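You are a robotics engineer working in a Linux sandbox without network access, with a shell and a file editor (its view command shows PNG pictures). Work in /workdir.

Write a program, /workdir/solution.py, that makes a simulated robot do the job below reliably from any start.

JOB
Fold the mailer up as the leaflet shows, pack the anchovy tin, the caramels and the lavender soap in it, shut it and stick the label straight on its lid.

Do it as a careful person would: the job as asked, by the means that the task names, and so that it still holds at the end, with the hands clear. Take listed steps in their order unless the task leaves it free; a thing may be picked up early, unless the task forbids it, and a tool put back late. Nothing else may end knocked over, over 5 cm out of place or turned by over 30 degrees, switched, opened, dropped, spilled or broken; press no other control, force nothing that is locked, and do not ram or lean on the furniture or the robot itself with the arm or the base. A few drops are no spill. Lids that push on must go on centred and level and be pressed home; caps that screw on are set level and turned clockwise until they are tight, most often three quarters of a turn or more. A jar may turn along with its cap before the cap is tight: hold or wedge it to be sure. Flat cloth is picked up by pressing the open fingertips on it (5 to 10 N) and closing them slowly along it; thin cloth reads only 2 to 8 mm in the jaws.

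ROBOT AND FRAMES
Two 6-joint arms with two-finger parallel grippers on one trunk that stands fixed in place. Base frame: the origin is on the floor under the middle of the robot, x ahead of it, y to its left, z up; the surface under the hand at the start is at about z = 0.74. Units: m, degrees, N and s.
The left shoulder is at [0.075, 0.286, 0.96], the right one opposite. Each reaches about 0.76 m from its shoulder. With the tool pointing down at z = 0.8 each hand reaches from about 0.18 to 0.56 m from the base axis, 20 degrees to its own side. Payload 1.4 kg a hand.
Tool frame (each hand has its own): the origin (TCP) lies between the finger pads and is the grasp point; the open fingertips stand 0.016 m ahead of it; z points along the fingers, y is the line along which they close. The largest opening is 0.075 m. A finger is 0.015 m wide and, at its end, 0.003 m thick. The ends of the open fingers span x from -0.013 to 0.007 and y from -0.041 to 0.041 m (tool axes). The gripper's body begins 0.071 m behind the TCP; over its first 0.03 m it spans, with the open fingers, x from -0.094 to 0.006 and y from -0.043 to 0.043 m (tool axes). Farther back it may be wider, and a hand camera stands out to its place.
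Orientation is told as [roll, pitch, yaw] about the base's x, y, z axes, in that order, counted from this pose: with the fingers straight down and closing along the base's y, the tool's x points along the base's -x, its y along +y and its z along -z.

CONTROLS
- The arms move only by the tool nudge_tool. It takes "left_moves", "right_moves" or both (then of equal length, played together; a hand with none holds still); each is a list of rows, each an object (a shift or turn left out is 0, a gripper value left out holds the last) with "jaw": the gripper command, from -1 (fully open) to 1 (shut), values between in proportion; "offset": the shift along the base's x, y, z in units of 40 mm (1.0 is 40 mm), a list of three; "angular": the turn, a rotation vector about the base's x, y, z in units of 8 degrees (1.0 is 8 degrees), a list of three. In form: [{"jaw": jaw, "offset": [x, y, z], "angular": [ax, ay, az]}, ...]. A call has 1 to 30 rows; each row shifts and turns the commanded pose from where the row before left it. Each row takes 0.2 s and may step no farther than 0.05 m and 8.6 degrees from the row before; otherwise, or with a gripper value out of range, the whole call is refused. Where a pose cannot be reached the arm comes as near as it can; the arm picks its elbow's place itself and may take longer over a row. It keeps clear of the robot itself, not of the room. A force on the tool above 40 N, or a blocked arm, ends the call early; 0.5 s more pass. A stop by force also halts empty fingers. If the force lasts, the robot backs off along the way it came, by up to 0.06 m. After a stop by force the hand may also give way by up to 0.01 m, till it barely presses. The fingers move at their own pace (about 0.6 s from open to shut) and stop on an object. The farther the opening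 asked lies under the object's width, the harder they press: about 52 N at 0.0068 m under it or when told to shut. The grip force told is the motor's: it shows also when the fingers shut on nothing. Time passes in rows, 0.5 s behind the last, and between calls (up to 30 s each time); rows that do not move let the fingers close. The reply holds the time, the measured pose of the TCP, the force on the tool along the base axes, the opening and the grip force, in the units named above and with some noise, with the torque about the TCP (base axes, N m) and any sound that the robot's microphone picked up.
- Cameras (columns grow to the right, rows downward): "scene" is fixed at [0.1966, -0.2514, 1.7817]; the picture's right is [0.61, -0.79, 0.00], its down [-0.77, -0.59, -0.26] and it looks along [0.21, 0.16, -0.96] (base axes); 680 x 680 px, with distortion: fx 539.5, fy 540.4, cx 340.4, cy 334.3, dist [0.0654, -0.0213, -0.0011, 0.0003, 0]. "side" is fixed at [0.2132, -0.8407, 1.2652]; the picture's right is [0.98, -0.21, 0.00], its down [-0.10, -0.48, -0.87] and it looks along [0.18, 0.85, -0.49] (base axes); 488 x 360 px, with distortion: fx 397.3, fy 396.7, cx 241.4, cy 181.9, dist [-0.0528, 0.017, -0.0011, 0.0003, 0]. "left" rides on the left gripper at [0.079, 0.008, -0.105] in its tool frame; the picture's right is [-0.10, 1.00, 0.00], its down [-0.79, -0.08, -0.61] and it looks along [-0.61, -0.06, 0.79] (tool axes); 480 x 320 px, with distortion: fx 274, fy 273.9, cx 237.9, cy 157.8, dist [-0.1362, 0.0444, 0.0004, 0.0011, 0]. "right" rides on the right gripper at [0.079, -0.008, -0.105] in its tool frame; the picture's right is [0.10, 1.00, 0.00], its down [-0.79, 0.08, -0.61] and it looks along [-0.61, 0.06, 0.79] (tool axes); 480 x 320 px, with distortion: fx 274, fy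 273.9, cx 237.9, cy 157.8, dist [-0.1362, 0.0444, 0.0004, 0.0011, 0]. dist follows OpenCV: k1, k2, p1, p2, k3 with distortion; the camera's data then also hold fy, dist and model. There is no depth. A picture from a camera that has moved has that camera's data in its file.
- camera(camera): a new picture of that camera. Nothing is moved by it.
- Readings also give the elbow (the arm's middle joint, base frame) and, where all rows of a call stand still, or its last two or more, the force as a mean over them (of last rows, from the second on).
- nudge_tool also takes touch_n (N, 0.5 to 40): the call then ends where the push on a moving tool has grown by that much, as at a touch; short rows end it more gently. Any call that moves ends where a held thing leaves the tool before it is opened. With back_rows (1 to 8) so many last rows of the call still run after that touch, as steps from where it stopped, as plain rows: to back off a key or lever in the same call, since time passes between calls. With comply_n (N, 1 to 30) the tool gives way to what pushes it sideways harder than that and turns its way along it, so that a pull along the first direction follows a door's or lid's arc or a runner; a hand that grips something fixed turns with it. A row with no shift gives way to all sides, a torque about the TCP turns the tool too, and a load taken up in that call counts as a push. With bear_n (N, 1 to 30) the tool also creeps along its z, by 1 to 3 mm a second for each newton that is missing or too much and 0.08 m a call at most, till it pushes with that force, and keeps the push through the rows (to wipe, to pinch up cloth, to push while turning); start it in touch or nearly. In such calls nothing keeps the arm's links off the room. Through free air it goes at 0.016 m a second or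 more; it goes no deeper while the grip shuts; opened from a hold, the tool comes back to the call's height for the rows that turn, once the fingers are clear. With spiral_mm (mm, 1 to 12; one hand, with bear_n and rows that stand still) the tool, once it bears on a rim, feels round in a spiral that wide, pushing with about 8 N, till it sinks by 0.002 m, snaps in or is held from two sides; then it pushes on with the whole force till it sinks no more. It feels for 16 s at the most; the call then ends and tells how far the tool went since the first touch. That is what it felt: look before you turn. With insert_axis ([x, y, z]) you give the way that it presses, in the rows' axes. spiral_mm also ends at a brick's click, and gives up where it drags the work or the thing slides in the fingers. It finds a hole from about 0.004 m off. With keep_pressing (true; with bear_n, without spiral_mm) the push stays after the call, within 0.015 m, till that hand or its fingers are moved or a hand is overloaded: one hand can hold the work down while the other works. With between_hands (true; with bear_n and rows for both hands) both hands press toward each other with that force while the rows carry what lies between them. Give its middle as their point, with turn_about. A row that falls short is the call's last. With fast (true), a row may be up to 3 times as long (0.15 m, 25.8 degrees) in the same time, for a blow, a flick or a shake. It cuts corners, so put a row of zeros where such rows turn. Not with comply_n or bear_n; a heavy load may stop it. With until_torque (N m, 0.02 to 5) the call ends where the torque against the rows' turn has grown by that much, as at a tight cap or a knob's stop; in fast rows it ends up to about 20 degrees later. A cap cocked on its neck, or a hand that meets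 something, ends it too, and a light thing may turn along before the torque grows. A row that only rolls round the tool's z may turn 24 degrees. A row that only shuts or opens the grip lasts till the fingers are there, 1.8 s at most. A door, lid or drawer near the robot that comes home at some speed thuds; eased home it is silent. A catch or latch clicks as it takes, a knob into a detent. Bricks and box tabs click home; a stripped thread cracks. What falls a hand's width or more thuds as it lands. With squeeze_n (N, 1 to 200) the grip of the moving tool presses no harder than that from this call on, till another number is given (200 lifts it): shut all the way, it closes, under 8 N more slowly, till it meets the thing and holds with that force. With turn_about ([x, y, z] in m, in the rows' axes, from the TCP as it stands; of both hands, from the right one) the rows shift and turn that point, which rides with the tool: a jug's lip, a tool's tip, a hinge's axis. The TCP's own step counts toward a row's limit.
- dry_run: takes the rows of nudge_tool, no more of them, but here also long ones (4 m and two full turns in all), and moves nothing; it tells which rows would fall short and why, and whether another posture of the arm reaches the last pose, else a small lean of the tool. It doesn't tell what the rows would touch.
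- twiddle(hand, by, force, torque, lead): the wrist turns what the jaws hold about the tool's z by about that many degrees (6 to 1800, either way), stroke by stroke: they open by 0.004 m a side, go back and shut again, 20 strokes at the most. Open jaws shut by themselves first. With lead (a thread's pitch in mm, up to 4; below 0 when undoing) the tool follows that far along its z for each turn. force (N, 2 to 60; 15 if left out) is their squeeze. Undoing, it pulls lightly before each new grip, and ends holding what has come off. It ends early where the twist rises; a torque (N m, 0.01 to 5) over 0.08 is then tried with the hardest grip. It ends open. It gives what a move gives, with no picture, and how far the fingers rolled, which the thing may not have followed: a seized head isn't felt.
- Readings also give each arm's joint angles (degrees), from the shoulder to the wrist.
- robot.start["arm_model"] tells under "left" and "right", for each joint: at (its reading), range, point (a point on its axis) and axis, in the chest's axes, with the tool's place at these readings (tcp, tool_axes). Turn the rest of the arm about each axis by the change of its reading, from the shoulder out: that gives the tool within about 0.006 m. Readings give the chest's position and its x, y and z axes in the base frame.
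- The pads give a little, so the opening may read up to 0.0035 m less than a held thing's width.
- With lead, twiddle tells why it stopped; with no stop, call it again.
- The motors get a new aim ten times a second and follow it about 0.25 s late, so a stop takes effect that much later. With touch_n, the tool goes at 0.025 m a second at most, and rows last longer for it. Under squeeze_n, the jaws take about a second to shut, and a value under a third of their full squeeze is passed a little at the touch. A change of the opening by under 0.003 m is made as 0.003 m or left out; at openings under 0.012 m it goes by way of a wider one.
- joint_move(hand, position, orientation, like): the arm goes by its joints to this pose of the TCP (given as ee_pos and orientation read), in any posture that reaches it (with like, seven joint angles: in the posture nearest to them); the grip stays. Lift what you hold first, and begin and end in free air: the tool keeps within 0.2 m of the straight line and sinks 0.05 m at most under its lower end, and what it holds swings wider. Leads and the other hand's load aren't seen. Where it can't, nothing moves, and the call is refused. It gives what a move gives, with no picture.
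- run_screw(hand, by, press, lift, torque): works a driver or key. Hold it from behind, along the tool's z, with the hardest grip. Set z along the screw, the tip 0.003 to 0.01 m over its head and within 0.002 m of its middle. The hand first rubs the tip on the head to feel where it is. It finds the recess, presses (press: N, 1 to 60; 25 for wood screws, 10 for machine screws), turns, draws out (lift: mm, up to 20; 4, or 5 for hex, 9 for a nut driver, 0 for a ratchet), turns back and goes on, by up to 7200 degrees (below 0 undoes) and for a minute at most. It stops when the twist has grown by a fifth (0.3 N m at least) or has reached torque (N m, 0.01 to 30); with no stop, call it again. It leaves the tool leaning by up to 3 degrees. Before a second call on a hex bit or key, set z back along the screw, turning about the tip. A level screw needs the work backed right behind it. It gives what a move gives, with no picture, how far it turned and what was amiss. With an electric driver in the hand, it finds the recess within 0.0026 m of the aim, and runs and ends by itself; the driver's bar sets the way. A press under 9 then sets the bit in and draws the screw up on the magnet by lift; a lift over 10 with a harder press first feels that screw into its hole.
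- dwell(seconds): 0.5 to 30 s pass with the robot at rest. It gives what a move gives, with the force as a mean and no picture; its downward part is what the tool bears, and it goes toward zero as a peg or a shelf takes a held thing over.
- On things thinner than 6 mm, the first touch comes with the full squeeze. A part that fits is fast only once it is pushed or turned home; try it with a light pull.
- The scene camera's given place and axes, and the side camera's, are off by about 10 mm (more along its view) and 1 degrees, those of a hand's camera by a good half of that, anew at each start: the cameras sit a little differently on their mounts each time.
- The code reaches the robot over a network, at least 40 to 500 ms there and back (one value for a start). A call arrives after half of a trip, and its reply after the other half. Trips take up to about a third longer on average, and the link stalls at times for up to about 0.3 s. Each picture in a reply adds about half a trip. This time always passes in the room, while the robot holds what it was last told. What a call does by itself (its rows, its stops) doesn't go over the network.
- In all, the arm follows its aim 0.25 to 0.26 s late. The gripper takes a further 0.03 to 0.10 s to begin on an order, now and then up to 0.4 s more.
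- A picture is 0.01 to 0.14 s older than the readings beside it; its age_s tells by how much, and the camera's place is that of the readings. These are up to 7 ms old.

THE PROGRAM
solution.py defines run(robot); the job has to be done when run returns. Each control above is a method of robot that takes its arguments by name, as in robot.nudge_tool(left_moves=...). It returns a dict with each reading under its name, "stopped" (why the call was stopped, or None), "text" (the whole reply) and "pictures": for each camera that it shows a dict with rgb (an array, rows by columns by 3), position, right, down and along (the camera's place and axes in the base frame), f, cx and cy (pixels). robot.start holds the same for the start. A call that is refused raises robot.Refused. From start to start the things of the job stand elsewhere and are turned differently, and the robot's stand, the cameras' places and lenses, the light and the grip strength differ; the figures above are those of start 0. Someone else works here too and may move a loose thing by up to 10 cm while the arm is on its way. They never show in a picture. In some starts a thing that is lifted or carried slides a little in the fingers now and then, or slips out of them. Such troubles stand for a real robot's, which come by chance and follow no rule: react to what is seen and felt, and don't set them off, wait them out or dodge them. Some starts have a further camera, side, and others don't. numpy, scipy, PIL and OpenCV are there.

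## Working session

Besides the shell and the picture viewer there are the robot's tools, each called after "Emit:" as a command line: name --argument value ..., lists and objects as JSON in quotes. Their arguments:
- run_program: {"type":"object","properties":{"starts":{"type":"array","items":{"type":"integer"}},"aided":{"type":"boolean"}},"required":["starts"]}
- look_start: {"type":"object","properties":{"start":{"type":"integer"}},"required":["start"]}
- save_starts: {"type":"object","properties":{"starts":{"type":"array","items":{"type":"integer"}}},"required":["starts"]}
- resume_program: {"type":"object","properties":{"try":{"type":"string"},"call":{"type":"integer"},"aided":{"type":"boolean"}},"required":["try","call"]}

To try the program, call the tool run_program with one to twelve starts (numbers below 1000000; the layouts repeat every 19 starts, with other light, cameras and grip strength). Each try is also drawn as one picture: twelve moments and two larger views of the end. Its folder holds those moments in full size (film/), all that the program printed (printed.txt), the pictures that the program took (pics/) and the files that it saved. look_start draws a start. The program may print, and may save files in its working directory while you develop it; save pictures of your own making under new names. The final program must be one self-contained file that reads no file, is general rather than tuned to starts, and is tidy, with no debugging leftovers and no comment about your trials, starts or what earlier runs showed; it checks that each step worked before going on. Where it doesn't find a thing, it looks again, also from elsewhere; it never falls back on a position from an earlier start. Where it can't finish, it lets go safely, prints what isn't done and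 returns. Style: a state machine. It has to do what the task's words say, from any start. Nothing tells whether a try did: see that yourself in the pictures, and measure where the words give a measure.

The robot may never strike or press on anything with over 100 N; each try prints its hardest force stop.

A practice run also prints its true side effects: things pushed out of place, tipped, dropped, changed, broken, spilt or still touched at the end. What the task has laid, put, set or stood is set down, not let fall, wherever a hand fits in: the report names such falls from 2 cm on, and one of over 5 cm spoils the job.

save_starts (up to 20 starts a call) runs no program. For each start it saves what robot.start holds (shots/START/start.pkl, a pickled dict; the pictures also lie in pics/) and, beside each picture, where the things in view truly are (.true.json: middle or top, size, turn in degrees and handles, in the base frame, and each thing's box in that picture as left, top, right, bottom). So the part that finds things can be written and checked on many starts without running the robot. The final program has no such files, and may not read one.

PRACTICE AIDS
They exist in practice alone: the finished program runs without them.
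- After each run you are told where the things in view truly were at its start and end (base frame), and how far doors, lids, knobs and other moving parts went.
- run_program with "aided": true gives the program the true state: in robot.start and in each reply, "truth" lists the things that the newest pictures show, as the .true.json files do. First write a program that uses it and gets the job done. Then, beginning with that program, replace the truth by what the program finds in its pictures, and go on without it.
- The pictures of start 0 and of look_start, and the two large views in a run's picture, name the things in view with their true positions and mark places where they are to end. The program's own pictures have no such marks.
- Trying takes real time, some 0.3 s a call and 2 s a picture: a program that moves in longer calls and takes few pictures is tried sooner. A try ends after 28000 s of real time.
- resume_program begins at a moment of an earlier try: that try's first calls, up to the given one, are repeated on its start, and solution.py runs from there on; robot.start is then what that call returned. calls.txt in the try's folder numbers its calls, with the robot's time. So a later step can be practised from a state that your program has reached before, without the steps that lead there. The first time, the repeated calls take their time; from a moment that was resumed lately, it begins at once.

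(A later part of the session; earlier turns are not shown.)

Emit:
run_program --starts '[0,1,2,3,4,5,6,7,8,9,11,13]' --aided true

```text
start 0: the program ran to its end; ended at 521 s after 351 calls; force stops 0; side effects: none; picture: runs/077_start0/film.png
truly, at the start (base frame, m): mailer middle [0.416, -0.055, 0.741], turned -89.0 degrees; anchovy tin middle [0.647, 0.217, 0.749], turned 6.0 degrees; mailer inside top [0.42, -0.055, 0.743], turned -89.0 degrees; caramels middle [0.363, 0.35, 0.749], turned -70.0 degrees; lavender soap middle [0.34, -0.371, 0.749], turned -23.0 degrees; label middle [0.469, -0.357, 0.815], turned -68.0 degrees; mailer right front ear middle [0.329, -0.178, 0.741], turned to -0.0 degrees (shut 90.0, open 0.0); mailer right outer wall middle [0.418, -0.185, 0.741], turned to -0.0 degrees (shut 90.0, open 0.0); mailer right wall top middle [0.419, -0.22, 0.741], turned to 0.0 degrees (shut 90.0, open 0.0); mailer right inner wall middle [0.42, -0.254, 0.741], turned to 0.0 degrees (shut 90.0, open 0.0); mailer front wall middle [0.326, -0.057, 0.741], turned to 0.0 degrees (shut 90.0, open 0.0); mailer right back ear middle [0.507, -0.174, 0.741], turned to 0.0 degrees (shut 90.0, open 0.0); mailer left front ear middle [0.324, 0.064, 0.741], turned to -0.0 degrees (shut 90.0, open 0.0); label feeder middle [0.503, -0.344, 0.777], turned -68.0 degrees; mailer back wall middle [0.507, -0.053, 0.741], turned to -0.0 degrees (shut 90.0, open 0.0); mailer left outer wall middle [0.413, 0.075, 0.741], turned to -0.0 degrees (shut 90.0, open 0.0)
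truly, at the end (base frame, m): mailer middle [0.413, 0.086, 0.742], turned -93.0 degrees; anchovy tin middle [0.598, 0.53, 0.749], turned 7.0 degrees; mailer inside top [0.417, 0.086, 0.743], turned -93.0 degrees; caramels middle [0.424, 0.559, 0.749], turned -69.0 degrees; lavender soap middle [0.34, -0.371, 0.749], turned -23.0 degrees; label middle [0.469, -0.357, 0.815], turned -68.0 degrees; mailer right inner wall middle [0.402, -0.113, 0.742], turned to -0.0 degrees (shut 90.0, open 0.0); mailer left inner wall middle [0.425, 0.285, 0.742], turned to -0.0 degrees (shut 90.0, open 0.0); mailer right wall top middle [0.404, -0.079, 0.742], turned to 0.1 degrees (shut 90.0, open 0.0); mailer left front ear middle [0.332, 0.212, 0.748], turned to 0.0 degrees (shut 90.0, open 0.0); mailer left wall top middle [0.423, 0.25, 0.742], turned to 0.0 degrees (shut 90.0, open 0.0); mailer right front ear middle [0.318, -0.03, 0.748], turned to 0.1 degrees (shut 90.0, open 0.0); mailer right outer wall middle [0.406, -0.044, 0.742], turned to 0.2 degrees (shut 90.0, open 0.0); mailer left outer wall middle [0.421, 0.216, 0.742], turned to 0.2 degrees (shut 90.0, open 0.0); mailer right back ear middle [0.491, -0.04, 0.758], turned to 0.0 degrees (shut 90.0, open 0.0); mailer left back ear middle [0.505, 0.202, 0.758], turned to 0.0 degrees (shut 90.0, open 0.0)
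truly, parts that move: mailer right front ear turns from 90 (shut) to 0 (open) degrees: -0 at the start, -0 to 0.1 on the way, 0.1 at the end; mailer right outer wall turns from 90 (shut) to 0 (open) degrees: -0 at the start, -0 to 2.4 on the way, 0.2 at the end; mailer right wall top turns from 90 (shut) to 0 (open) degrees: 0 at the start, 0 to 0.1 on the way, 0.1 at the end; mailer right inner wall turns from 90 (shut) to 0 (open) degrees: 0 at the start, 0 to 0 on the way, -0 at the end; mailer front wall turns from 90 (shut) to 0 (open) degrees: 0 at the start, -0.2 to 31 on the way, 12.3 at the end; mailer right back ear turns from 90 (shut) to 0 (open) degrees: 0 at the start, 0 to 0.1 on the way, 0 at the end; mailer left front ear turns from 90 (shut) to 0 (open) degrees: -0 at the start, -0 to -0 on the way, 0 at the end; mailer back wall turns from 90 (shut) to 0 (open) degrees: -0 at the start, -0 to 70.6 on the way, 32.4 at the end

start 1: the program ran to its end; ended at 354 s after 177 calls; force stops 0; side effects: none; picture: runs/077_start1/film.png
truly, at the start (base frame, m): mailer middle [0.272, 0.178, 0.741], turned -104.0 degrees; anchovy tin middle [0.459, 0.404, 0.749], turned -3.0 degrees; mailer inside top [0.275, 0.177, 0.743], turned -104.0 degrees; caramels middle [0.498, 0.548, 0.749], turned -111.0 degrees; lavender soap middle [0.343, -0.112, 0.749], turned -152.0 degrees; label middle [0.464, -0.121, 0.815], turned -120.0 degrees; mailer right wall top middle [0.232, 0.018, 0.741], turned to 0.0 degrees (shut 90.0, open 0.0); mailer right outer wall middle [0.24, 0.052, 0.741], turned to -0.0 degrees (shut 90.0, open 0.0); mailer right inner wall middle [0.223, -0.015, 0.741], turned to 0.0 degrees (shut 90.0, open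 0.0); mailer right back ear middle [0.329, 0.039, 0.741], turned to 0.0 degrees (shut 90.0, open 0.0); mailer right front ear middle [0.156, 0.082, 0.741], turned to -0.0 degrees (shut 90.0, open 0.0); mailer right lid wing middle [0.42, 0.028, 0.741], turned to 0.0 degrees (shut 90.0, open 0.0); mailer back wall middle [0.36, 0.156, 0.741], turned to -0.0 degrees (shut 90.0, open 0.0); mailer left wall top middle [0.311, 0.338, 0.741], turned to 0.0 degrees (shut 90.0, open 0.0); mailer left inner wall middle [0.32, 0.371, 0.741], turned to 0.0 degrees (shut 90.0, open 0.0); mailer left outer wall middle [0.303, 0.304, 0.741], turned to -0.0 degrees (shut 90.0, open 0.0)
truly, at the end (base frame, m): mailer middle [0.351, 0.181, 0.742], turned -82.0 degrees; anchovy tin middle [0.459, 0.404, 0.749], turned -3.0 degrees; mailer inside top [0.355, 0.181, 0.743], turned -82.0 degrees; caramels middle [0.498, 0.548, 0.749], turned -111.0 degrees; lavender soap middle [0.343, -0.112, 0.749], turned -152.0 degrees; label middle [0.464, -0.121, 0.815], turned -120.0 degrees; mailer left inner wall middle [0.323, 0.378, 0.742], turned to -0.0 degrees (shut 90.0, open 0.0); mailer left wall top middle [0.327, 0.344, 0.742], turned to -0.0 degrees (shut 90.0, open 0.0); mailer right inner wall middle [0.38, -0.017, 0.742], turned to -0.0 degrees (shut 90.0, open 0.0); mailer right wall top middle [0.375, 0.017, 0.742], turned to 0.1 degrees (shut 90.0, open 0.0); mailer right front ear middle [0.28, 0.048, 0.742], turned to 0.0 degrees (shut 90.0, open 0.0); mailer left outer wall middle [0.333, 0.309, 0.742], turned to 0.0 degrees (shut 90.0, open 0.0); mailer right outer wall middle [0.37, 0.052, 0.742], turned to 0.0 degrees (shut 90.0, open 0.0); mailer left front ear middle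 [0.246, 0.288, 0.742], turned to 0.0 degrees (shut 90.0, open 0.0); mailer left back ear middle [0.422, 0.313, 0.742], turned to 0.0 degrees (shut 90.0, open 0.0); label feeder middle [0.496, -0.139, 0.777], turned -120.0 degrees
truly, parts that move: mailer right wall top turns from 90 (shut) to 0 (open) degrees: 0 at the start, 0 to 0.1 on the way, 0.1 at the end; mailer right outer wall turns from 90 (shut) to 0 (open) degrees: -0 at the start, -0 to -0 on the way, 0 at the end; mailer right inner wall turns from 90 (shut) to 0 (open) degrees: 0 at the start, 0 to 0 on the way, -0 at the end; mailer right back ear turns from 90 (shut) to 0 (open) degrees: 0 at the start, 0 to 0 on the way, 0 at the end; mailer right front ear turns from 90 (shut) to 0 (open) degrees: -0 at the start, -0 to -0 on the way, 0 at the end; mailer right lid wing turns from 90 (shut) to 0 (open) degrees: 0 at the start, 0 to 0 on the way, 0 at the end; mailer back wall turns from 90 (shut) to 0 (open) degrees: -0 at the start, -0 to -0 on the way, -0 at the end; mailer left wall top turns from 90 (shut) to 0 (open) degrees: 0 at the start, 0 to 0 on the way, -0 at the end

start 2: the program ran to its end; ended at 1396 s after 925 calls; force stops 0; side effects: none; picture: runs/077_start2/film.png
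truly, at the start (base frame, m): mailer middle [0.342, 0.137, 0.741], turned -54.0 degrees; anchovy tin middle [0.638, 0.305, 0.749], turned -92.0 degrees; mailer inside top [0.345, 0.139, 0.743], turned -54.0 degrees; caramels middle [0.456, 0.469, 0.749], turned -97.0 degrees; lavender soap middle [0.386, -0.253, 0.749], turned -18.0 degrees; label middle [0.552, -0.222, 0.815], turned -113.0 degrees; mailer left back ear middle [0.343, 0.287, 0.741], turned to 0.0 degrees (shut 90.0, open 0.0); mailer right front ear middle [0.341, -0.013, 0.741], turned to -0.0 degrees (shut 90.0, open 0.0); mailer left outer wall middle [0.266, 0.242, 0.741], turned to -0.0 degrees (shut 90.0, open 0.0); mailer back wall middle [0.415, 0.19, 0.741], turned to -0.0 degrees (shut 90.0, open 0.0); mailer left wall top middle [0.245, 0.271, 0.741], turned to 0.0 degrees (shut 90.0, open 0.0); mailer left inner wall middle [0.225, 0.298, 0.741], turned to 0.0 degrees (shut 90.0, open 0.0); mailer left front ear middle [0.199, 0.183, 0.741], turned to -0.0 degrees (shut 90.0, open 0.0); mailer right wall top middle [0.438, 0.003, 0.741], turned to 0.0 degrees (shut 90.0, open 0.0); mailer left lid wing middle [0.423, 0.332, 0.741], turned to 0.0 degrees (shut 90.0, open 0.0); mailer right outer wall middle [0.418, 0.032, 0.741], turned to -0.0 degrees (shut 90.0, open 0.0)
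truly, at the end (base frame, m): mailer middle [0.405, -0.002, 0.8], turned -98.0 degrees; anchovy tin middle [0.715, 0.32, 0.749], turned -96.0 degrees; mailer inside top [0.407, -0.002, 0.796], turned -98.0 degrees; caramels middle [0.456, 0.469, 0.749], turned -97.0 degrees; lavender soap middle [0.394, -0.511, 0.749], turned -18.0 degrees; label middle [0.552, -0.222, 0.815], turned -113.0 degrees; mailer left inner wall middle [0.434, 0.195, 0.8], turned to 0.2 degrees (shut 90.0, open 0.0); mailer right front ear middle [0.416, -0.103, 0.842], turned to 83.5 degrees (shut 90.0, open 0.0); mailer right wall top middle [0.437, -0.145, 0.81], turned to 39.8 degrees (shut 90.0, open 0.0); mailer right outer wall middle [0.412, -0.122, 0.804], turned to 51.9 degrees (shut 90.0, open 0.0); mailer left wall top middle [0.429, 0.161, 0.8], turned to 0.3 degrees (shut 90.0, open 0.0); mailer left outer wall middle [0.424, 0.127, 0.8], turned to 0.1 degrees (shut 90.0, open 0.0); mailer right inner wall middle [0.456, -0.118, 0.813], turned to 66.7 degrees (shut 90.0, open 0.0); mailer left front ear middle [0.444, 0.091, 0.842], turned to 84.9 degrees (shut 90.0, open 0.0); mailer right back ear middle [0.432, -0.105, 0.768], turned to 84.0 degrees (shut 90.0, open 0.0); mailer front wall middle [0.423, -0.005, 0.867], turned to 82.7 degrees (shut 90.0, open 0.0)
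truly, parts that move: mailer left back ear turns from 90 (shut) to 0 (open) degrees: 0 at the start, -20.9 to 139.6 on the way, 82.3 at the end; mailer right front ear turns from 90 (shut) to 0 (open) degrees: -0 at the start, -23.9 to 141.1 on the way, 83.5 at the end; mailer left outer wall turns from 90 (shut) to 0 (open) degrees: -0 at the start, -0 to 3.2 on the way, 0.1 at the end; mailer back wall turns from 90 (shut) to 0 (open) degrees: -0 at the start, -0 to 100.7 on the way, 78.8 at the end; mailer left wall top turns from 90 (shut) to 0 (open) degrees: 0 at the start, -0.2 to 0.4 on the way, 0.3 at the end; mailer left inner wall turns from 90 (shut) to 0 (open) degrees: 0 at the start, 0 to 0.2 on the way, 0.2 at the end; mailer left front ear turns from 90 (shut) to 0 (open) degrees: -0 at the start, -23.9 to 143.8 on the way, 84.9 at the end; mailer right wall top turns from 90 (shut) to 0 (open) degrees: 0 at the start, 0 to 71.2 on the way, 39.8 at the end

start 3: the program ran to its end; ended at 603 s after 321 calls; force stops 0; side effects: none; picture: runs/077_start3/film.png
truly, at the start (base frame, m): mailer middle [0.393, -0.038, 0.741], turned 59.0 degrees; anchovy tin middle [0.454, 0.213, 0.749], turned 57.0 degrees; mailer inside top [0.389, -0.035, 0.743], turned 59.0 degrees; caramels middle [0.236, 0.249, 0.749], turned 161.0 degrees; lavender soap middle [0.434, -0.362, 0.749], turned -96.0 degrees; label middle [0.518, -0.377, 0.815], turned -102.0 degrees; mailer lid middle [0.239, 0.055, 0.741], turned to -0.0 degrees (shut 90.0, open 0.0); mailer right lid wing middle [0.295, 0.15, 0.741], turned to 0.0 degrees (shut 90.0, open 0.0); mailer left outer wall middle [0.326, -0.149, 0.741], turned to -0.0 degrees (shut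 90.0, open 0.0); mailer left wall top middle [0.308, -0.179, 0.741], turned to 0.0 degrees (shut 90.0, open 0.0); mailer left inner wall middle [0.29, -0.208, 0.741], turned to 0.0 degrees (shut 90.0, open 0.0); mailer left back ear middle [0.254, -0.096, 0.741], turned to 0.0 degrees (shut 90.0, open 0.0); mailer tuck flap middle [0.166, 0.099, 0.741], turned to -0.0 degrees (shut 90.0, open 0.0); mailer back wall middle [0.315, 0.009, 0.741], turned to -0.0 degrees (shut 90.0, open 0.0); mailer right back ear middle [0.379, 0.112, 0.741], turned to 0.0 degrees (shut 90.0, open 0.0); mailer left front ear middle [0.407, -0.187, 0.741], turned to -0.0 degrees (shut 90.0, open 0.0)
truly, at the end (base frame, m): mailer middle [0.399, 0.086, 0.742], turned -36.0 degrees; anchovy tin middle [0.357, 0.533, 0.749], turned 58.0 degrees; mailer inside top [0.401, 0.089, 0.743], turned -36.0 degrees; caramels middle [0.49, 0.546, 0.749], turned 162.0 degrees; lavender soap middle [0.434, -0.362, 0.749], turned -96.0 degrees; label middle [0.518, -0.377, 0.815], turned -102.0 degrees; mailer left lid wing middle [0.416, 0.296, 0.742], turned to 0.1 degrees (shut 90.0, open 0.0); mailer left back ear middle [0.354, 0.23, 0.742], turned to 0.1 degrees (shut 90.0, open 0.0); mailer left inner wall middle [0.238, 0.204, 0.742], turned to 0.0 degrees (shut 90.0, open 0.0); mailer right front ear middle [0.443, -0.058, 0.742], turned to 0.2 degrees (shut 90.0, open 0.0); mailer left wall top middle [0.266, 0.184, 0.742], turned to -0.0 degrees (shut 90.0, open 0.0); mailer left outer wall middle [0.294, 0.163, 0.742], turned to 0.2 degrees (shut 90.0, open 0.0); mailer front wall middle [0.345, 0.013, 0.742], turned to -0.0 degrees (shut 90.0, open 0.0); mailer lid middle [0.505,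 0.231, 0.742], turned to 0.0 degrees (shut 90.0, open 0.0); mailer back wall middle [0.452, 0.159, 0.742], turned to 0.0 degrees (shut 90.0, open 0.0); mailer tuck flap middle [0.555, 0.299, 0.742], turned to 0.0 degrees (shut 90.0, open 0.0)
truly, parts that move: mailer lid turns from 90 (shut) to 0 (open) degrees: -0 at the start, -0 to 0.1 on the way, 0 at the end; mailer right lid wing turns from 90 (shut) to 0 (open) degrees: 0 at the start, 0 to 0.1 on the way, 0.1 at the end; mailer left outer wall turns from 90 (shut) to 0 (open) degrees: -0 at the start, -0 to 0.2 on the way, 0.2 at the end; mailer left wall top turns from 90 (shut) to 0 (open) degrees: 0 at the start, 0 to 0 on the way, -0 at the end; mailer left inner wall turns from 90 (shut) to 0 (open) degrees: 0 at the start, 0 to 0 on the way, 0 at the end; mailer left back ear turns from 90 (shut) to 0 (open) degrees: 0 at the start, 0 to 0.1 on the way, 0.1 at the end; mailer tuck flap turns from 90 (shut) to 0 (open) degrees: -0 at the start, -0 to -0 on the way, 0 at the end; mailer back wall turns from 90 (shut) to 0 (open) degrees: -0 at the start, -0 to 1.6 on the way, 0 at the end

start 4: the program ran to its end; ended at 502 s after 304 calls; force stops 0; side effects: none; picture: runs/077_start4/film.png
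truly, at the start (base frame, m): mailer middle [0.262, 0.04, 0.741], turned -99.0 degrees; anchovy tin middle [0.199, 0.458, 0.749], turned -31.0 degrees; mailer inside top [0.266, 0.039, 0.743], turned -99.0 degrees; caramels middle [0.388, 0.367, 0.749], turned 9.0 degrees; lavender soap middle [0.271, -0.293, 0.749], turned 42.0 degrees; label middle [0.389, -0.264, 0.815], turned -83.0 degrees; mailer right outer wall middle [0.241, -0.088, 0.741], turned to -0.0 degrees (shut 90.0, open 0.0); mailer right back ear middle [0.33, -0.094, 0.741], turned to 0.0 degrees (shut 90.0, open 0.0); mailer right wall top middle [0.235, -0.123, 0.741], turned to 0.0 degrees (shut 90.0, open 0.0); mailer back wall middle [0.352, 0.025, 0.741], turned to -0.0 degrees (shut 90.0, open 0.0); mailer right inner wall middle [0.23, -0.157, 0.741], turned to 0.0 degrees (shut 90.0, open 0.0); mailer right front ear middle [0.154, -0.065, 0.741], turned to -0.0 degrees (shut 90.0, open 0.0); mailer front wall middle [0.173, 0.055, 0.741], turned to 0.0 degrees (shut 90.0, open 0.0); mailer left outer wall middle [0.283, 0.168, 0.741], turned to -0.0 degrees (shut 90.0, open 0.0); mailer left wall top middle [0.289, 0.202, 0.741], turned to 0.0 degrees (shut 90.0, open 0.0); mailer right lid wing middle [0.422, -0.098, 0.741], turned to 0.0 degrees (shut 90.0, open 0.0)
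truly, at the end (base frame, m): mailer middle [0.371, 0.208, 0.742], turned -51.0 degrees; anchovy tin middle [0.199, 0.458, 0.749], turned -31.0 degrees; mailer inside top [0.374, 0.21, 0.743], turned -51.0 degrees; caramels middle [0.357, 0.628, 0.749], turned 11.0 degrees; lavender soap middle [0.271, -0.293, 0.749], turned 42.0 degrees; label middle [0.389, -0.264, 0.815], turned -83.0 degrees; mailer left inner wall middle [0.246, 0.363, 0.742], turned to 0.0 degrees (shut 90.0, open 0.0); mailer left back ear middle [0.364, 0.358, 0.742], turned to 0.0 degrees (shut 90.0, open 0.0); mailer left wall top middle [0.268, 0.336, 0.742], turned to -0.0 degrees (shut 90.0, open 0.0); mailer right front ear middle [0.378, 0.057, 0.742], turned to 0.0 degrees (shut 90.0, open 0.0); mailer left lid wing middle [0.442, 0.407, 0.742], turned to 0.0 degrees (shut 90.0, open 0.0); mailer left outer wall middle [0.289, 0.309, 0.742], turned to 0.0 degrees (shut 90.0, open 0.0); mailer front wall middle [0.301, 0.151, 0.742], turned to 0.0 degrees (shut 90.0, open 0.0); mailer right wall top middle [0.475, 0.079, 0.742], turned to 0.1 degrees (shut 90.0, open 0.0); mailer right outer wall middle [0.453, 0.107, 0.742], turned to 0.0 degrees (shut 90.0, open 0.0); mailer right inner wall middle [0.496, 0.053, 0.742], turned to -0.0 degrees (shut 90.0, open 0.0)
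truly, parts that move: mailer right outer wall turns from 90 (shut) to 0 (open) degrees: -0 at the start, -0 to -0 on the way, 0 at the end; mailer right back ear turns from 90 (shut) to 0 (open) degrees: 0 at the start, 0 to 0 on the way, 0 at the end; mailer right wall top turns from 90 (shut) to 0 (open) degrees: 0 at the start, 0 to 0.1 on the way, 0.1 at the end; mailer back wall turns from 90 (shut) to 0 (open) degrees: -0 at the start, -0 to 0.4 on the way, -0 at the end; mailer right inner wall turns from 90 (shut) to 0 (open) degrees: 0 at the start, 0 to 0 on the way, -0 at the end; mailer right front ear turns from 90 (shut) to 0 (open) degrees: -0 at the start, -0 to -0 on the way, 0 at the end; mailer front wall turns from 90 (shut) to 0 (open) degrees: 0 at the start, 0 to 0 on the way, 0 at the end; mailer left outer wall turns from 90 (shut) to 0 (open) degrees: -0 at the start, -0 to -0 on the way, 0 at the end

start 5: the program ran to its end; ended at 1163 s after 699 calls; force stops 0; side effects: none; picture: runs/077_start5/film.png
truly, at the start (base frame, m): mailer middle [0.387, -0.059, 0.741], turned -102.0 degrees; anchovy tin middle [0.393, 0.273, 0.749], turned -74.0 degrees; mailer inside top [0.391, -0.06, 0.743], turned -102.0 degrees; caramels middle [0.613, 0.199, 0.749], turned 107.0 degrees; lavender soap middle [0.326, -0.37, 0.749], turned 77.0 degrees; label middle [0.448, -0.416, 0.815], turned -95.0 degrees; mailer left front ear middle [0.326, 0.078, 0.741], turned to -0.0 degrees (shut 90.0, open 0.0); mailer front wall middle [0.299, -0.04, 0.741], turned to 0.0 degrees (shut 90.0, open 0.0); mailer left outer wall middle [0.415, 0.068, 0.741], turned to -0.0 degrees (shut 90.0, open 0.0); mailer right front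 ear middle [0.274, -0.159, 0.741], turned to -0.0 degrees (shut 90.0, open 0.0); mailer left wall top middle [0.422, 0.102, 0.741], turned to 0.0 degrees (shut 90.0, open 0.0); mailer right outer wall middle [0.359, -0.186, 0.741], turned to -0.0 degrees (shut 90.0, open 0.0); mailer right wall top middle [0.352, -0.22, 0.741], turned to 0.0 degrees (shut 90.0, open 0.0); mailer left inner wall middle [0.429, 0.135, 0.741], turned to 0.0 degrees (shut 90.0, open 0.0); mailer right inner wall middle [0.345, -0.254, 0.741], turned to 0.0 degrees (shut 90.0, open 0.0); mailer right back ear middle [0.448, -0.197, 0.741], turned to 0.0 degrees (shut 90.0, open 0.0)
truly, at the end (base frame, m): mailer middle [0.407, 0.005, 0.741], turned -89.0 degrees; anchovy tin middle [0.344, 0.448, 0.749], turned -74.0 degrees; mailer inside top [0.411, 0.005, 0.743], turned -89.0 degrees; caramels middle [0.613, 0.199, 0.749], turned 107.0 degrees; lavender soap middle [0.326, -0.37, 0.749], turned 77.0 degrees; label middle [0.448, -0.416, 0.815], turned -95.0 degrees; mailer right wall top middle [0.409, -0.137, 0.791], turned to 8.4 degrees (shut 90.0, open 0.0); mailer right inner wall middle [0.409, -0.116, 0.815], turned to 82.1 degrees (shut 90.0, open 0.0); mailer left inner wall middle [0.403, 0.204, 0.742], turned to -0.1 degrees (shut 90.0, open 0.0); mailer left lid wing middle [0.473, 0.117, 0.862], turned to 4.7 degrees (shut 90.0, open 0.0); mailer left wall top middle [0.404, 0.17, 0.742], turned to -0.0 degrees (shut 90.0, open 0.0); mailer left front ear middle [0.37, 0.102, 0.773], turned to 83.8 degrees (shut 90.0, open 0.0); mailer right front ear middle [0.374, -0.093, 0.773], turned to 83.6 degrees (shut 90.0, open 0.0); mailer right lid wing middle [0.48, -0.104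, 0.862], turned to 0.0 degrees (shut 90.0, open 0.0); mailer right outer wall middle [0.409, -0.114, 0.765], turned to 47.9 degrees (shut 90.0, open 0.0); mailer left outer wall middle [0.404, 0.135, 0.742], turned to 0.4 degrees (shut 90.0, open 0.0)
truly, parts that move: mailer left front ear turns from 90 (shut) to 0 (open) degrees: -0 at the start, -24.8 to 141.5 on the way, 83.8 at the end; mailer front wall turns from 90 (shut) to 0 (open) degrees: 0 at the start, 0 to 145.3 on the way, 86.7 at the end; mailer left outer wall turns from 90 (shut) to 0 (open) degrees: -0 at the start, -0 to 2.6 on the way, 0.4 at the end; mailer right front ear turns from 90 (shut) to 0 (open) degrees: -0 at the start, -24.8 to 140.5 on the way, 83.6 at the end; mailer left wall top turns from 90 (shut) to 0 (open) degrees: 0 at the start, -0.2 to 0.4 on the way, -0 at the end; mailer right outer wall turns from 90 (shut) to 0 (open) degrees: -0 at the start, -0 to 90.4 on the way, 47.9 at the end; mailer right wall top turns from 90 (shut) to 0 (open) degrees: 0 at the start, -5.4 to 63.8 on the way, 8.4 at the end; mailer left inner wall turns from 90 (shut) to 0 (open) degrees: 0 at the start, -0.2 to 0.2 on the way, -0.1 at the end

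start 6: the program ran to its end; ended at 1135 s after 739 calls; force stops 0; side effects: none; picture: runs/077_start6/film.png
truly, at the start (base frame, m): mailer middle [0.464, 0.114, 0.741], turned -84.0 degrees; anchovy tin middle [0.453, 0.552, 0.749], turned -162.0 degrees; mailer inside top [0.468, 0.114, 0.743], turned -84.0 degrees; caramels middle [0.615, 0.441, 0.749], turned 95.0 degrees; lavender soap middle [0.48, -0.251, 0.749], turned 53.0 degrees; label middle [0.619, -0.147, 0.815], turned -84.0 degrees; mailer left inner wall middle [0.444, 0.312, 0.741], turned to 0.0 degrees (shut 90.0, open 0.0); mailer left wall top middle [0.447, 0.278, 0.741], turned to 0.0 degrees (shut 90.0, open 0.0); mailer right inner wall middle [0.484, -0.085, 0.741], turned to 0.0 degrees (shut 90.0, open 0.0); mailer left front ear middle [0.363, 0.225, 0.741], turned to -0.0 degrees (shut 90.0, open 0.0)
truly, at the end (base frame, m): mailer middle [0.443, -0.015, 0.741], turned -103.0 degrees; anchovy tin middle [0.453, 0.552, 0.749], turned -162.0 degrees; mailer inside top [0.447, -0.016, 0.743], turned -103.0 degrees; caramels middle [0.615, 0.441, 0.749], turned 95.0 degrees; lavender soap middle [0.551, -0.429, 0.749], turned 52.0 degrees; label middle [0.619, -0.147, 0.815], turned -84.0 degrees; mailer right wall top middle [0.413, -0.149, 0.795], turned to 39.9 degrees (shut 90.0, open 0.0); mailer right inner wall middle [0.42, -0.12, 0.807], turned to 71.8 degrees (shut 90.0, open 0.0); mailer right lid wing middle [0.489, -0.139, 0.862], turned to 0.0 degrees (shut 90.0, open 0.0); mailer left front ear middle [0.429, 0.088, 0.774], turned to 84.0 degrees (shut 90.0, open 0.0); mailer right outer wall middle [0.418, -0.13, 0.766], turned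 to 51.9 degrees (shut 90.0, open 0.0); mailer right front ear middle [0.387, -0.103, 0.774], turned to 82.6 degrees (shut 90.0, open 0.0); mailer left inner wall middle [0.486, 0.179, 0.742], turned to -0.1 degrees (shut 90.0, open 0.0); mailer left wall top middle [0.479, 0.146, 0.742], turned to 0.1 degrees (shut 90.0, open 0.0); mailer right back ear middle [0.457, -0.119, 0.774], turned to 82.3 degrees (shut 90.0, open 0.0); mailer left outer wall middle [0.471, 0.112, 0.742], turned to 0.5 degrees (shut 90.0, open 0.0)
truly, parts that move: mailer left inner wall turns from 90 (shut) to 0 (open) degrees: 0 at the start, -0.1 to 0 on the way, -0.1 at the end; mailer left wall top turns from 90 (shut) to 0 (open) degrees: 0 at the start, 0 to 0.7 on the way, 0.1 at the end; mailer right inner wall turns from 90 (shut) to 0 (open) degrees: 0 at the start, 0 to 123 on the way, 71.8 at the end; mailer left front ear turns from 90 (shut) to 0 (open) degrees: -0 at the start, -19.2 to 142.5 on the way, 84 at the end; mailer right wall top turns from 90 (shut) to 0 (open) degrees: 0 at the start, -0.2 to 69.5 on the way, 39.9 at the end; mailer left outer wall turns from 90 (shut) to 0 (open) degrees: -0 at the start, -0 to 3.1 on the way, 0.5 at the end; mailer right front ear turns from 90 (shut) to 0 (open) degrees: -0 at the start, -19.2 to 139 on the way, 82.6 at the end; mailer left back ear turns from 90 (shut) to 0 (open) degrees: 0 at the start, -18.4 to 144.4 on the way, 85.1 at the end

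start 7: the program ran to its end; ended at 1350 s after 743 calls; force stops 0; side effects: none; picture: runs/077_start7/film.png
truly, at the start (base frame, m): mailer middle [0.379, 0.076, 0.741], turned -93.0 degrees; anchovy tin middle [0.377, 0.377, 0.749], turned 27.0 degrees; mailer inside top [0.383, 0.076, 0.743], turned -93.0 degrees; caramels middle [0.592, 0.329, 0.749], turned -65.0 degrees; lavender soap middle [0.614, -0.123, 0.749], turned -94.0 degrees; label middle [0.432, -0.218, 0.815], turned -64.0 degrees; mailer left front ear middle [0.296, 0.201, 0.742], turned to 0.0 degrees (shut 90.0, open 0.0); mailer front wall middle [0.289, 0.08, 0.741], turned to -0.0 degrees (shut 90.0, open 0.0); mailer left outer wall middle [0.385, 0.206, 0.742], turned to 0.0 degrees (shut 90.0, open 0.0); mailer left wall top middle [0.387, 0.241, 0.742], turned to -0.0 degrees (shut 90.0, open 0.0); mailer left inner wall middle [0.388, 0.275, 0.742], turned to -0.0 degrees (shut 90.0, open 0.0); mailer left back ear middle [0.474, 0.193, 0.742], turned to 0.0 degrees (shut 90.0, open 0.0); mailer right front ear middle [0.285, -0.041, 0.741], turned to -0.0 degrees (shut 90.0, open 0.0); mailer back wall middle [0.47, 0.072, 0.741], turned to 0.0 degrees (shut 90.0, open 0.0); label feeder middle [0.465, -0.202, 0.777], turned -64.0 degrees; mailer right outer wall middle [0.374, -0.054, 0.741], turned to 0.0 degrees (shut 90.0, open 0.0)
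truly, at the end (base frame, m): mailer middle [0.387, 0.213, 0.741], turned -90.0 degrees; anchovy tin middle [0.446, 0.492, 0.749], turned 19.0 degrees; mailer inside top [0.391, 0.213, 0.743], turned -90.0 degrees; caramels middle [0.592, 0.329, 0.749], turned -65.0 degrees; lavender soap middle [0.614, -0.123, 0.749], turned -94.0 degrees; label middle [0.432, -0.218, 0.815], turned -64.0 degrees; mailer left inner wall middle [0.387, 0.412, 0.743], turned to 0.1 degrees (shut 90.0, open 0.0); mailer right wall top middle [0.387, 0.076, 0.795], turned to 38.5 degrees (shut 90.0, open 0.0); mailer left wall top middle [0.387, 0.378, 0.742], turned to 0.4 degrees (shut 90.0, open 0.0); mailer left front ear middle [0.351, 0.31, 0.774], turned to 85.6 degrees (shut 90.0, open 0.0); mailer left lid wing middle [0.461, 0.323, 0.862], turned to 3.1 degrees (shut 90.0, open 0.0); mailer right inner wall middle [0.387, 0.106, 0.807], turned to 72.0 degrees (shut 90.0, open 0.0); mailer left outer wall middle [0.387, 0.343, 0.742], turned to 0.6 degrees (shut 90.0, open 0.0); mailer left back ear middle [0.424, 0.312, 0.775], turned to 81.8 degrees (shut 90.0, open 0.0); mailer right lid wing middle [0.461, 0.102, 0.862], turned to 1.2 degrees (shut 90.0, open 0.0); mailer right outer wall middle [0.387, 0.095, 0.766], turned to 52.0 degrees (shut 90.0, open 0.0)
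truly, parts that move: mailer left front ear turns from 90 (shut) to 0 (open) degrees: 0 at the start, -17.4 to 144.5 on the way, 85.6 at the end; mailer front wall turns from 90 (shut) to 0 (open) degrees: -0 at the start, -0 to 142.6 on the way, 85 at the end; mailer left outer wall turns from 90 (shut) to 0 (open) degrees: 0 at the start, 0 to 3.4 on the way, 0.6 at the end; mailer left wall top turns from 90 (shut) to 0 (open) degrees: -0 at the start, -0.2 to 0.5 on the way, 0.4 at the end; mailer left inner wall turns from 90 (shut) to 0 (open) degrees: -0 at the start, -0 to 0.2 on the way, 0.1 at the end; mailer left back ear turns from 90 (shut) to 0 (open) degrees: 0 at the start, -18.4 to 138.4 on the way, 81.8 at the end; mailer right front ear turns from 90 (shut) to 0 (open) degrees: -0 at the start, -17.4 to 141 on the way, 83.6 at the end; mailer back wall turns from 90 (shut) to 0 (open) degrees: 0 at the start, 0 to 100.8 on the way, 82.6 at the end

start 8: the program ran to its end; ended at 1824 s after 1232 calls; force stops 1, the hardest at 49 N; side effects: none; picture: runs/077_start8/film.png
truly, at the start (base frame, m): mailer middle [0.411, 0.067, 0.741], turned -118.0 degrees; anchovy tin middle [0.375, 0.447, 0.749], turned -127.0 degrees; mailer inside top [0.414, 0.065, 0.743], turned -118.0 degrees; caramels middle [0.614, 0.415, 0.749], turned 38.0 degrees; lavender soap middle [0.337, -0.286, 0.749], turned 137.0 degrees; label middle [0.565, -0.229, 0.815], turned -103.0 degrees; mailer left front ear middle [0.389, 0.215, 0.741], turned to -0.0 degrees (shut 90.0, open 0.0); mailer right front ear middle [0.275, 0.001, 0.741], turned to -0.0 degrees (shut 90.0, open 0.0); mailer right wall top middle [0.334, -0.079, 0.741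], turned to 0.0 degrees (shut 90.0, open 0.0); mailer right outer wall middle [0.35, -0.048, 0.741], turned to -0.0 degrees (shut 90.0, open 0.0); mailer right inner wall middle [0.318, -0.109, 0.741], turned to 0.0 degrees (shut 90.0, open 0.0); mailer left wall top middle [0.488, 0.212, 0.741], turned to 0.0 degrees (shut 90.0, open 0.0); mailer left outer wall middle [0.472, 0.182, 0.741], turned to -0.0 degrees (shut 90.0, open 0.0); mailer left inner wall middle [0.504, 0.243, 0.741], turned to 0.0 degrees (shut 90.0, open 0.0); mailer front wall middle [0.331, 0.109, 0.741], turned to 0.0 degrees (shut 90.0, open 0.0); mailer right back ear middle [0.433, -0.082, 0.741], turned to 0.0 degrees (shut 90.0, open 0.0)
truly, at the end (base frame, m): mailer middle [0.409, -0.041, 0.741], turned -84.0 degrees; anchovy tin middle [0.375, 0.447, 0.749], turned -127.0 degrees; mailer inside top [0.413, -0.041, 0.743], turned -84.0 degrees; caramels middle [0.614, 0.415, 0.749], turned 38.0 degrees; lavender soap middle [0.342, -0.48, 0.749], turned 138.0 degrees; label middle [0.565, -0.229, 0.815], turned -103.0 degrees; mailer left inner wall middle [0.39, 0.147, 0.774], turned to 16.4 degrees (shut 90.0, open 0.0); mailer right wall top middle [0.419, -0.136, 0.805], turned to 87.0 degrees (shut 90.0, open 0.0); mailer right lid wing middle [0.482, -0.144, 0.863], turned to 1.3 degrees (shut 90.0, open 0.0); mailer right outer wall middle [0.42, -0.139, 0.773], turned to 89.6 degrees (shut 90.0, open 0.0); mailer right inner wall middle [0.419, -0.132, 0.774], turned to 92.4 degrees (shut 90.0, open 0.0); mailer left wall top middle [0.392, 0.122, 0.751], turned to 22.1 degrees (shut 90.0, open 0.0); mailer left lid wing middle [0.458, 0.075, 0.863], turned to 1.8 degrees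 (shut 90.0, open 0.0); mailer right back ear middle [0.452, -0.132, 0.772], turned to 89.5 degrees (shut 90.0, open 0.0); mailer left front ear middle [0.364, 0.058, 0.772], turned to 71.3 degrees (shut 90.0, open 0.0); mailer left outer wall middle [0.396, 0.088, 0.745], turned to 6.9 degrees (shut 90.0, open 0.0)
truly, parts that move: mailer left front ear turns from 90 (shut) to 0 (open) degrees: -0 at the start, -22 to 140.4 on the way, 71.3 at the end; mailer right front ear turns from 90 (shut) to 0 (open) degrees: -0 at the start, -22 to 141.6 on the way, 89.5 at the end; mailer right wall top turns from 90 (shut) to 0 (open) degrees: 0 at the start, 0 to 93.6 on the way, 87 at the end; mailer right outer wall turns from 90 (shut) to 0 (open) degrees: -0 at the start, -0 to 90.4 on the way, 89.6 at the end; mailer right inner wall turns from 90 (shut) to 0 (open) degrees: 0 at the start, 0 to 110.4 on the way, 92.4 at the end; mailer left wall top turns from 90 (shut) to 0 (open) degrees: 0 at the start, -0.2 to 55.1 on the way, 22.1 at the end; mailer left outer wall turns from 90 (shut) to 0 (open) degrees: -0 at the start, -0.5 to 36.8 on the way, 6.9 at the end; mailer left inner wall turns from 90 (shut) to 0 (open) degrees: 0 at the start, 0 to 50.1 on the way, 16.4 at the end

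start 9: the program ran to its end; ended at 1212 s after 818 calls; force stops 0; side effects: none; picture: runs/077_start9/film.png
truly, at the start (base frame, m): mailer middle [0.382, 0.047, 0.741], turned -116.0 degrees; anchovy tin middle [0.397, 0.31, 0.749], turned 29.0 degrees; mailer inside top [0.385, 0.045, 0.743], turned -116.0 degrees; caramels middle [0.633, 0.18, 0.749], turned 17.0 degrees; lavender soap middle [0.362, -0.424, 0.749], turned 20.0 degrees; label middle [0.63, -0.281, 0.815], turned -65.0 degrees; mailer front wall middle [0.301, 0.086, 0.741], turned to 0.0 degrees (shut 90.0, open 0.0); mailer right front ear middle [0.249, -0.023, 0.741], turned to -0.0 degrees (shut 90.0, open 0.0); mailer left front ear middle [0.354, 0.195, 0.741], turned to -0.0 degrees (shut 90.0, open 0.0); mailer right outer wall middle [0.325, -0.07, 0.741], turned to -0.0 degrees (shut 90.0, open 0.0); mailer left outer wall middle [0.438, 0.164, 0.741], turned to -0.0 degrees (shut 90.0, open 0.0); mailer right wall top middle [0.31, -0.101, 0.741], turned to 0.0 degrees (shut 90.0, open 0.0); mailer left wall top middle [0.454, 0.195, 0.741], turned to 0.0 degrees (shut 90.0, open 0.0); mailer back wall middle [0.463, 0.008, 0.741], turned to -0.0 degrees (shut 90.0, open 0.0); mailer right inner wall middle [0.295, -0.132, 0.741], turned to 0.0 degrees (shut 90.0, open 0.0); mailer left inner wall middle [0.468, 0.226, 0.741], turned to 0.0 degrees (shut 90.0, open 0.0)
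truly, at the end (base frame, m): mailer middle [0.394, -0.242, 0.741], turned -111.0 degrees; anchovy tin middle [0.397, 0.31, 0.749], turned 29.0 degrees; mailer inside top [0.398, -0.243, 0.743], turned -111.0 degrees; caramels middle [0.633, 0.18, 0.749], turned 17.0 degrees; lavender soap middle [0.362, -0.424, 0.749], turned 20.0 degrees; label middle [0.63, -0.281, 0.815], turned -65.0 degrees; mailer right lid wing middle [0.41, -0.366, 0.863], turned to 5.3 degrees (shut 90.0, open 0.0); mailer right wall top middle [0.36, -0.331, 0.804], turned to 91.3 degrees (shut 90.0, open 0.0); mailer right outer wall middle [0.359, -0.334, 0.773], turned to 89.5 degrees (shut 90.0, open 0.0); mailer right inner wall middle [0.362, -0.327, 0.773], turned to 88.1 degrees (shut 90.0, open 0.0); mailer tuck flap middle [0.452, -0.264, 0.947], turned to 0.0 degrees (shut 90.0, open 0.0); mailer lid middle [0.451, -0.263, 0.862], turned to 0.4 degrees (shut 90.0, open 0.0); mailer front wall middle [0.338, -0.221, 0.773], turned to 87.8 degrees (shut 90.0, open 0.0); mailer back wall middle [0.45, -0.263, 0.773], turned to 89.0 degrees (shut 90.0, open 0.0); mailer left wall top middle [0.443, -0.113, 0.793], turned to 52.9 degrees (shut 90.0, open 0.0); mailer left lid wing middle [0.49, -0.16, 0.863], turned to 0.0 degrees (shut 90.0, open 0.0)
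truly, parts that move: mailer front wall turns from 90 (shut) to 0 (open) degrees: 0 at the start, 0 to 144.8 on the way, 87.8 at the end; mailer right front ear turns from 90 (shut) to 0 (open) degrees: -0 at the start, -23.2 to 140 on the way, 89.5 at the end; mailer left front ear turns from 90 (shut) to 0 (open) degrees: -0 at the start, -23.2 to 144.5 on the way, 85.3 at the end; mailer right outer wall turns from 90 (shut) to 0 (open) degrees: -0 at the start, -0 to 90.5 on the way, 89.5 at the end; mailer left outer wall turns from 90 (shut) to 0 (open) degrees: -0 at the start, -0 to 90.4 on the way, 50.1 at the end; mailer right wall top turns from 90 (shut) to 0 (open) degrees: 0 at the start, 0 to 93.2 on the way, 91.3 at the end; mailer left wall top turns from 90 (shut) to 0 (open) degrees: 0 at the start, -0.1 to 98.1 on the way, 52.9 at the end; mailer back wall turns from 90 (shut) to 0 (open) degrees: -0 at the start, -0 to 99.5 on the way, 89 at the end

start 11: the program ran to its end; ended at 1588 s after 951 calls; force stops 0; side effects: none; picture: runs/077_start11/film.png
truly, at the start (base frame, m): mailer middle [0.373, 0.103, 0.741], turned -38.0 degrees; anchovy tin middle [0.471, 0.585, 0.749], turned -140.0 degrees; mailer inside top [0.376, 0.106, 0.743], turned -38.0 degrees; caramels middle [0.285, 0.364, 0.749], turned 105.0 degrees; lavender soap middle [0.427, -0.344, 0.749], turned -38.0 degrees; label middle [0.627, -0.211, 0.815], turned -119.0 degrees; mailer left lid wing middle [0.396, 0.313, 0.741], turned to 0.0 degrees (shut 90.0, open 0.0); mailer left inner wall middle [0.216, 0.225, 0.741], turned to 0.0 degrees (shut 90.0, open 0.0); mailer left back ear middle [0.332, 0.248, 0.741], turned to 0.0 degrees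 (shut 90.0, open 0.0); mailer left wall top middle [0.243, 0.204, 0.741], turned to 0.0 degrees (shut 90.0, open 0.0); mailer left outer wall middle [0.27, 0.183, 0.741], turned to -0.0 degrees (shut 90.0, open 0.0)
truly, at the end (base frame, m): mailer middle [0.458, -0.132, 0.741], turned -87.0 degrees; anchovy tin middle [0.471, 0.585, 0.749], turned -140.0 degrees; mailer inside top [0.462, -0.132, 0.743], turned -87.0 degrees; caramels middle [0.285, 0.364, 0.749], turned 105.0 degrees; lavender soap middle [0.427, -0.344, 0.749], turned -38.0 degrees; label middle [0.627, -0.211, 0.815], turned -119.0 degrees; mailer left inner wall middle [0.452, -0.007, 0.815], turned to 72.7 degrees (shut 90.0, open 0.0); mailer left wall top middle [0.451, 0.012, 0.789], turned to 15.3 degrees (shut 90.0, open 0.0); mailer left lid wing middle [0.512, -0.019, 0.863], turned to 6.3 degrees (shut 90.0, open 0.0); mailer right wall top middle [0.463, -0.227, 0.804], turned to 92.1 degrees (shut 90.0, open 0.0); mailer right lid wing middle [0.526, -0.239, 0.863], turned to -1.3 degrees (shut 90.0, open 0.0); mailer left outer wall middle [0.452, -0.012, 0.764], turned to 44.9 degrees (shut 90.0, open 0.0); mailer left front ear middle [0.42, -0.037, 0.772], turned to 84.7 degrees (shut 90.0, open 0.0); mailer right outer wall middle [0.463, -0.231, 0.773], turned to 89.6 degrees (shut 90.0, open 0.0); mailer right inner wall middle [0.463, -0.224, 0.773], turned to 87.3 degrees (shut 90.0, open 0.0); mailer left back ear middle [0.487, -0.034, 0.772], turned to 85.1 degrees (shut 90.0, open 0.0)
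truly, parts that move: mailer left lid wing turns from 90 (shut) to 0 (open) degrees: 0 at the start, 0 to 21.1 on the way, 6.3 at the end; mailer left inner wall turns from 90 (shut) to 0 (open) degrees: 0 at the start, -0.2 to 130.5 on the way, 72.7 at the end; mailer left back ear turns from 90 (shut) to 0 (open) degrees: 0 at the start, -16.5 to 138.6 on the way, 85.1 at the end; mailer left wall top turns from 90 (shut) to 0 (open) degrees: 0 at the start, -13.6 to 98.1 on the way, 15.3 at the end; mailer left outer wall turns from 90 (shut) to 0 (open) degrees: -0 at the start, -0 to 90.4 on the way, 44.9 at the end; mailer tuck flap turns from 90 (shut) to 0 (open) degrees: -0 at the start, -0 to -0 on the way, 0 at the end; mailer lid turns from 90 (shut) to 0 (open) degrees: -0 at the start, -1.4 to 4.6 on the way, -0.3 at the end; mailer back wall turns from 90 (shut) to 0 (open) degrees: -0 at the start, -0 to 100.2 on the way, 88.8 at the end

start 13: the program ran to its end; ended at 1792 s after 1147 calls; force stops 0; side effects: none; picture: runs/077_start13/film.png
truly, at the start (base frame, m): mailer middle [0.41, 0.092, 0.741], turned 36.0 degrees; anchovy tin middle [0.361, 0.457, 0.749], turned 150.0 degrees; mailer inside top [0.408, 0.096, 0.743], turned 36.0 degrees; caramels middle [0.493, 0.484, 0.749], turned 135.0 degrees; lavender soap middle [0.268, -0.131, 0.749], turned 137.0 degrees; label middle [0.583, -0.142, 0.815], turned -89.0 degrees; mailer lid middle [0.304, 0.237, 0.741], turned to -0.0 degrees (shut 90.0, open 0.0); mailer back wall middle [0.357, 0.166, 0.741], turned to -0.0 degrees (shut 90.0, open 0.0); mailer tuck flap middle [0.254, 0.306, 0.741], turned to -0.0 degrees (shut 90.0, open 0.0); mailer right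 lid wing middle [0.393, 0.303, 0.741], turned to 0.0 degrees (shut 90.0, open 0.0); mailer left lid wing middle [0.215, 0.173, 0.741], turned to 0.0 degrees (shut 90.0, open 0.0); mailer right back ear middle [0.456, 0.236, 0.741], turned to 0.0 degrees (shut 90.0, open 0.0); mailer left back ear middle [0.26, 0.093, 0.741], turned to 0.0 degrees (shut 90.0, open 0.0); mailer right outer wall middle [0.515, 0.169, 0.741], turned to -0.0 degrees (shut 90.0, open 0.0); mailer left outer wall middle [0.305, 0.016, 0.741], turned to -0.0 degrees (shut 90.0, open 0.0); mailer right wall top middle [0.543, 0.19, 0.741], turned to 0.0 degrees (shut 90.0, open 0.0)
truly, at the end (base frame, m): mailer middle [0.372, -0.224, 0.741], turned -120.0 degrees; anchovy tin middle [0.361, 0.457, 0.749], turned 150.0 degrees; mailer inside top [0.375, -0.226, 0.743], turned -120.0 degrees; caramels middle [0.493, 0.484, 0.749], turned 135.0 degrees; lavender soap middle [0.342, -0.405, 0.749], turned 137.0 degrees; label middle [0.583, -0.142, 0.815], turned -89.0 degrees; mailer right lid wing middle [0.37, -0.35, 0.863], turned to -1.4 degrees (shut 90.0, open 0.0); mailer tuck flap middle [0.423, -0.253, 0.947], turned to 0.4 degrees (shut 90.0, open 0.0); mailer right wall top middle [0.325, -0.307, 0.804], turned to 92.5 degrees (shut 90.0, open 0.0); mailer lid middle [0.424, -0.253, 0.862], turned to 1.4 degrees (shut 90.0, open 0.0); mailer right outer wall middle [0.323, -0.31, 0.773], turned to 89.6 degrees (shut 90.0, open 0.0); mailer right inner wall middle [0.327, -0.303, 0.773], turned to 86.8 degrees (shut 90.0, open 0.0); mailer front wall middle [0.32, -0.194, 0.773], turned to 88.1 degrees (shut 90.0, open 0.0); mailer back wall middle [0.424, -0.253, 0.773], turned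 to 89.0 degrees (shut 90.0, open 0.0); mailer left lid wing middle [0.476, -0.156, 0.863], turned to 5.0 degrees (shut 90.0, open 0.0); mailer left inner wall middle [0.428, -0.125, 0.812], turned to 62.4 degrees (shut 90.0, open 0.0)
truly, parts that move: mailer lid turns from 90 (shut) to 0 (open) degrees: -0 at the start, -1.3 to 4 on the way, 1.4 at the end; mailer back wall turns from 90 (shut) to 0 (open) degrees: -0 at the start, -0 to 100.1 on the way, 89 at the end; mailer tuck flap turns from 90 (shut) to 0 (open) degrees: -0 at the start, -0.1 to 0.4 on the way, 0.4 at the end; mailer right lid wing turns from 90 (shut) to 0 (open) degrees: 0 at the start, -1.4 to 0.1 on the way, -1.4 at the end; mailer left lid wing turns from 90 (shut) to 0 (open) degrees: 0 at the start, 0 to 17.7 on the way, 5 at the end; mailer right back ear turns from 90 (shut) to 0 (open) degrees: 0 at the start, -19.5 to 137.5 on the way, 89.8 at the end; mailer left back ear turns from 90 (shut) to 0 (open) degrees: 0 at the start, -19.5 to 140.4 on the way, 85.7 at the end; mailer right outer wall turns from 90 (shut) to 0 (open) degrees: -0 at the start, -0 to 90.5 on the way, 89.6 at the end
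```

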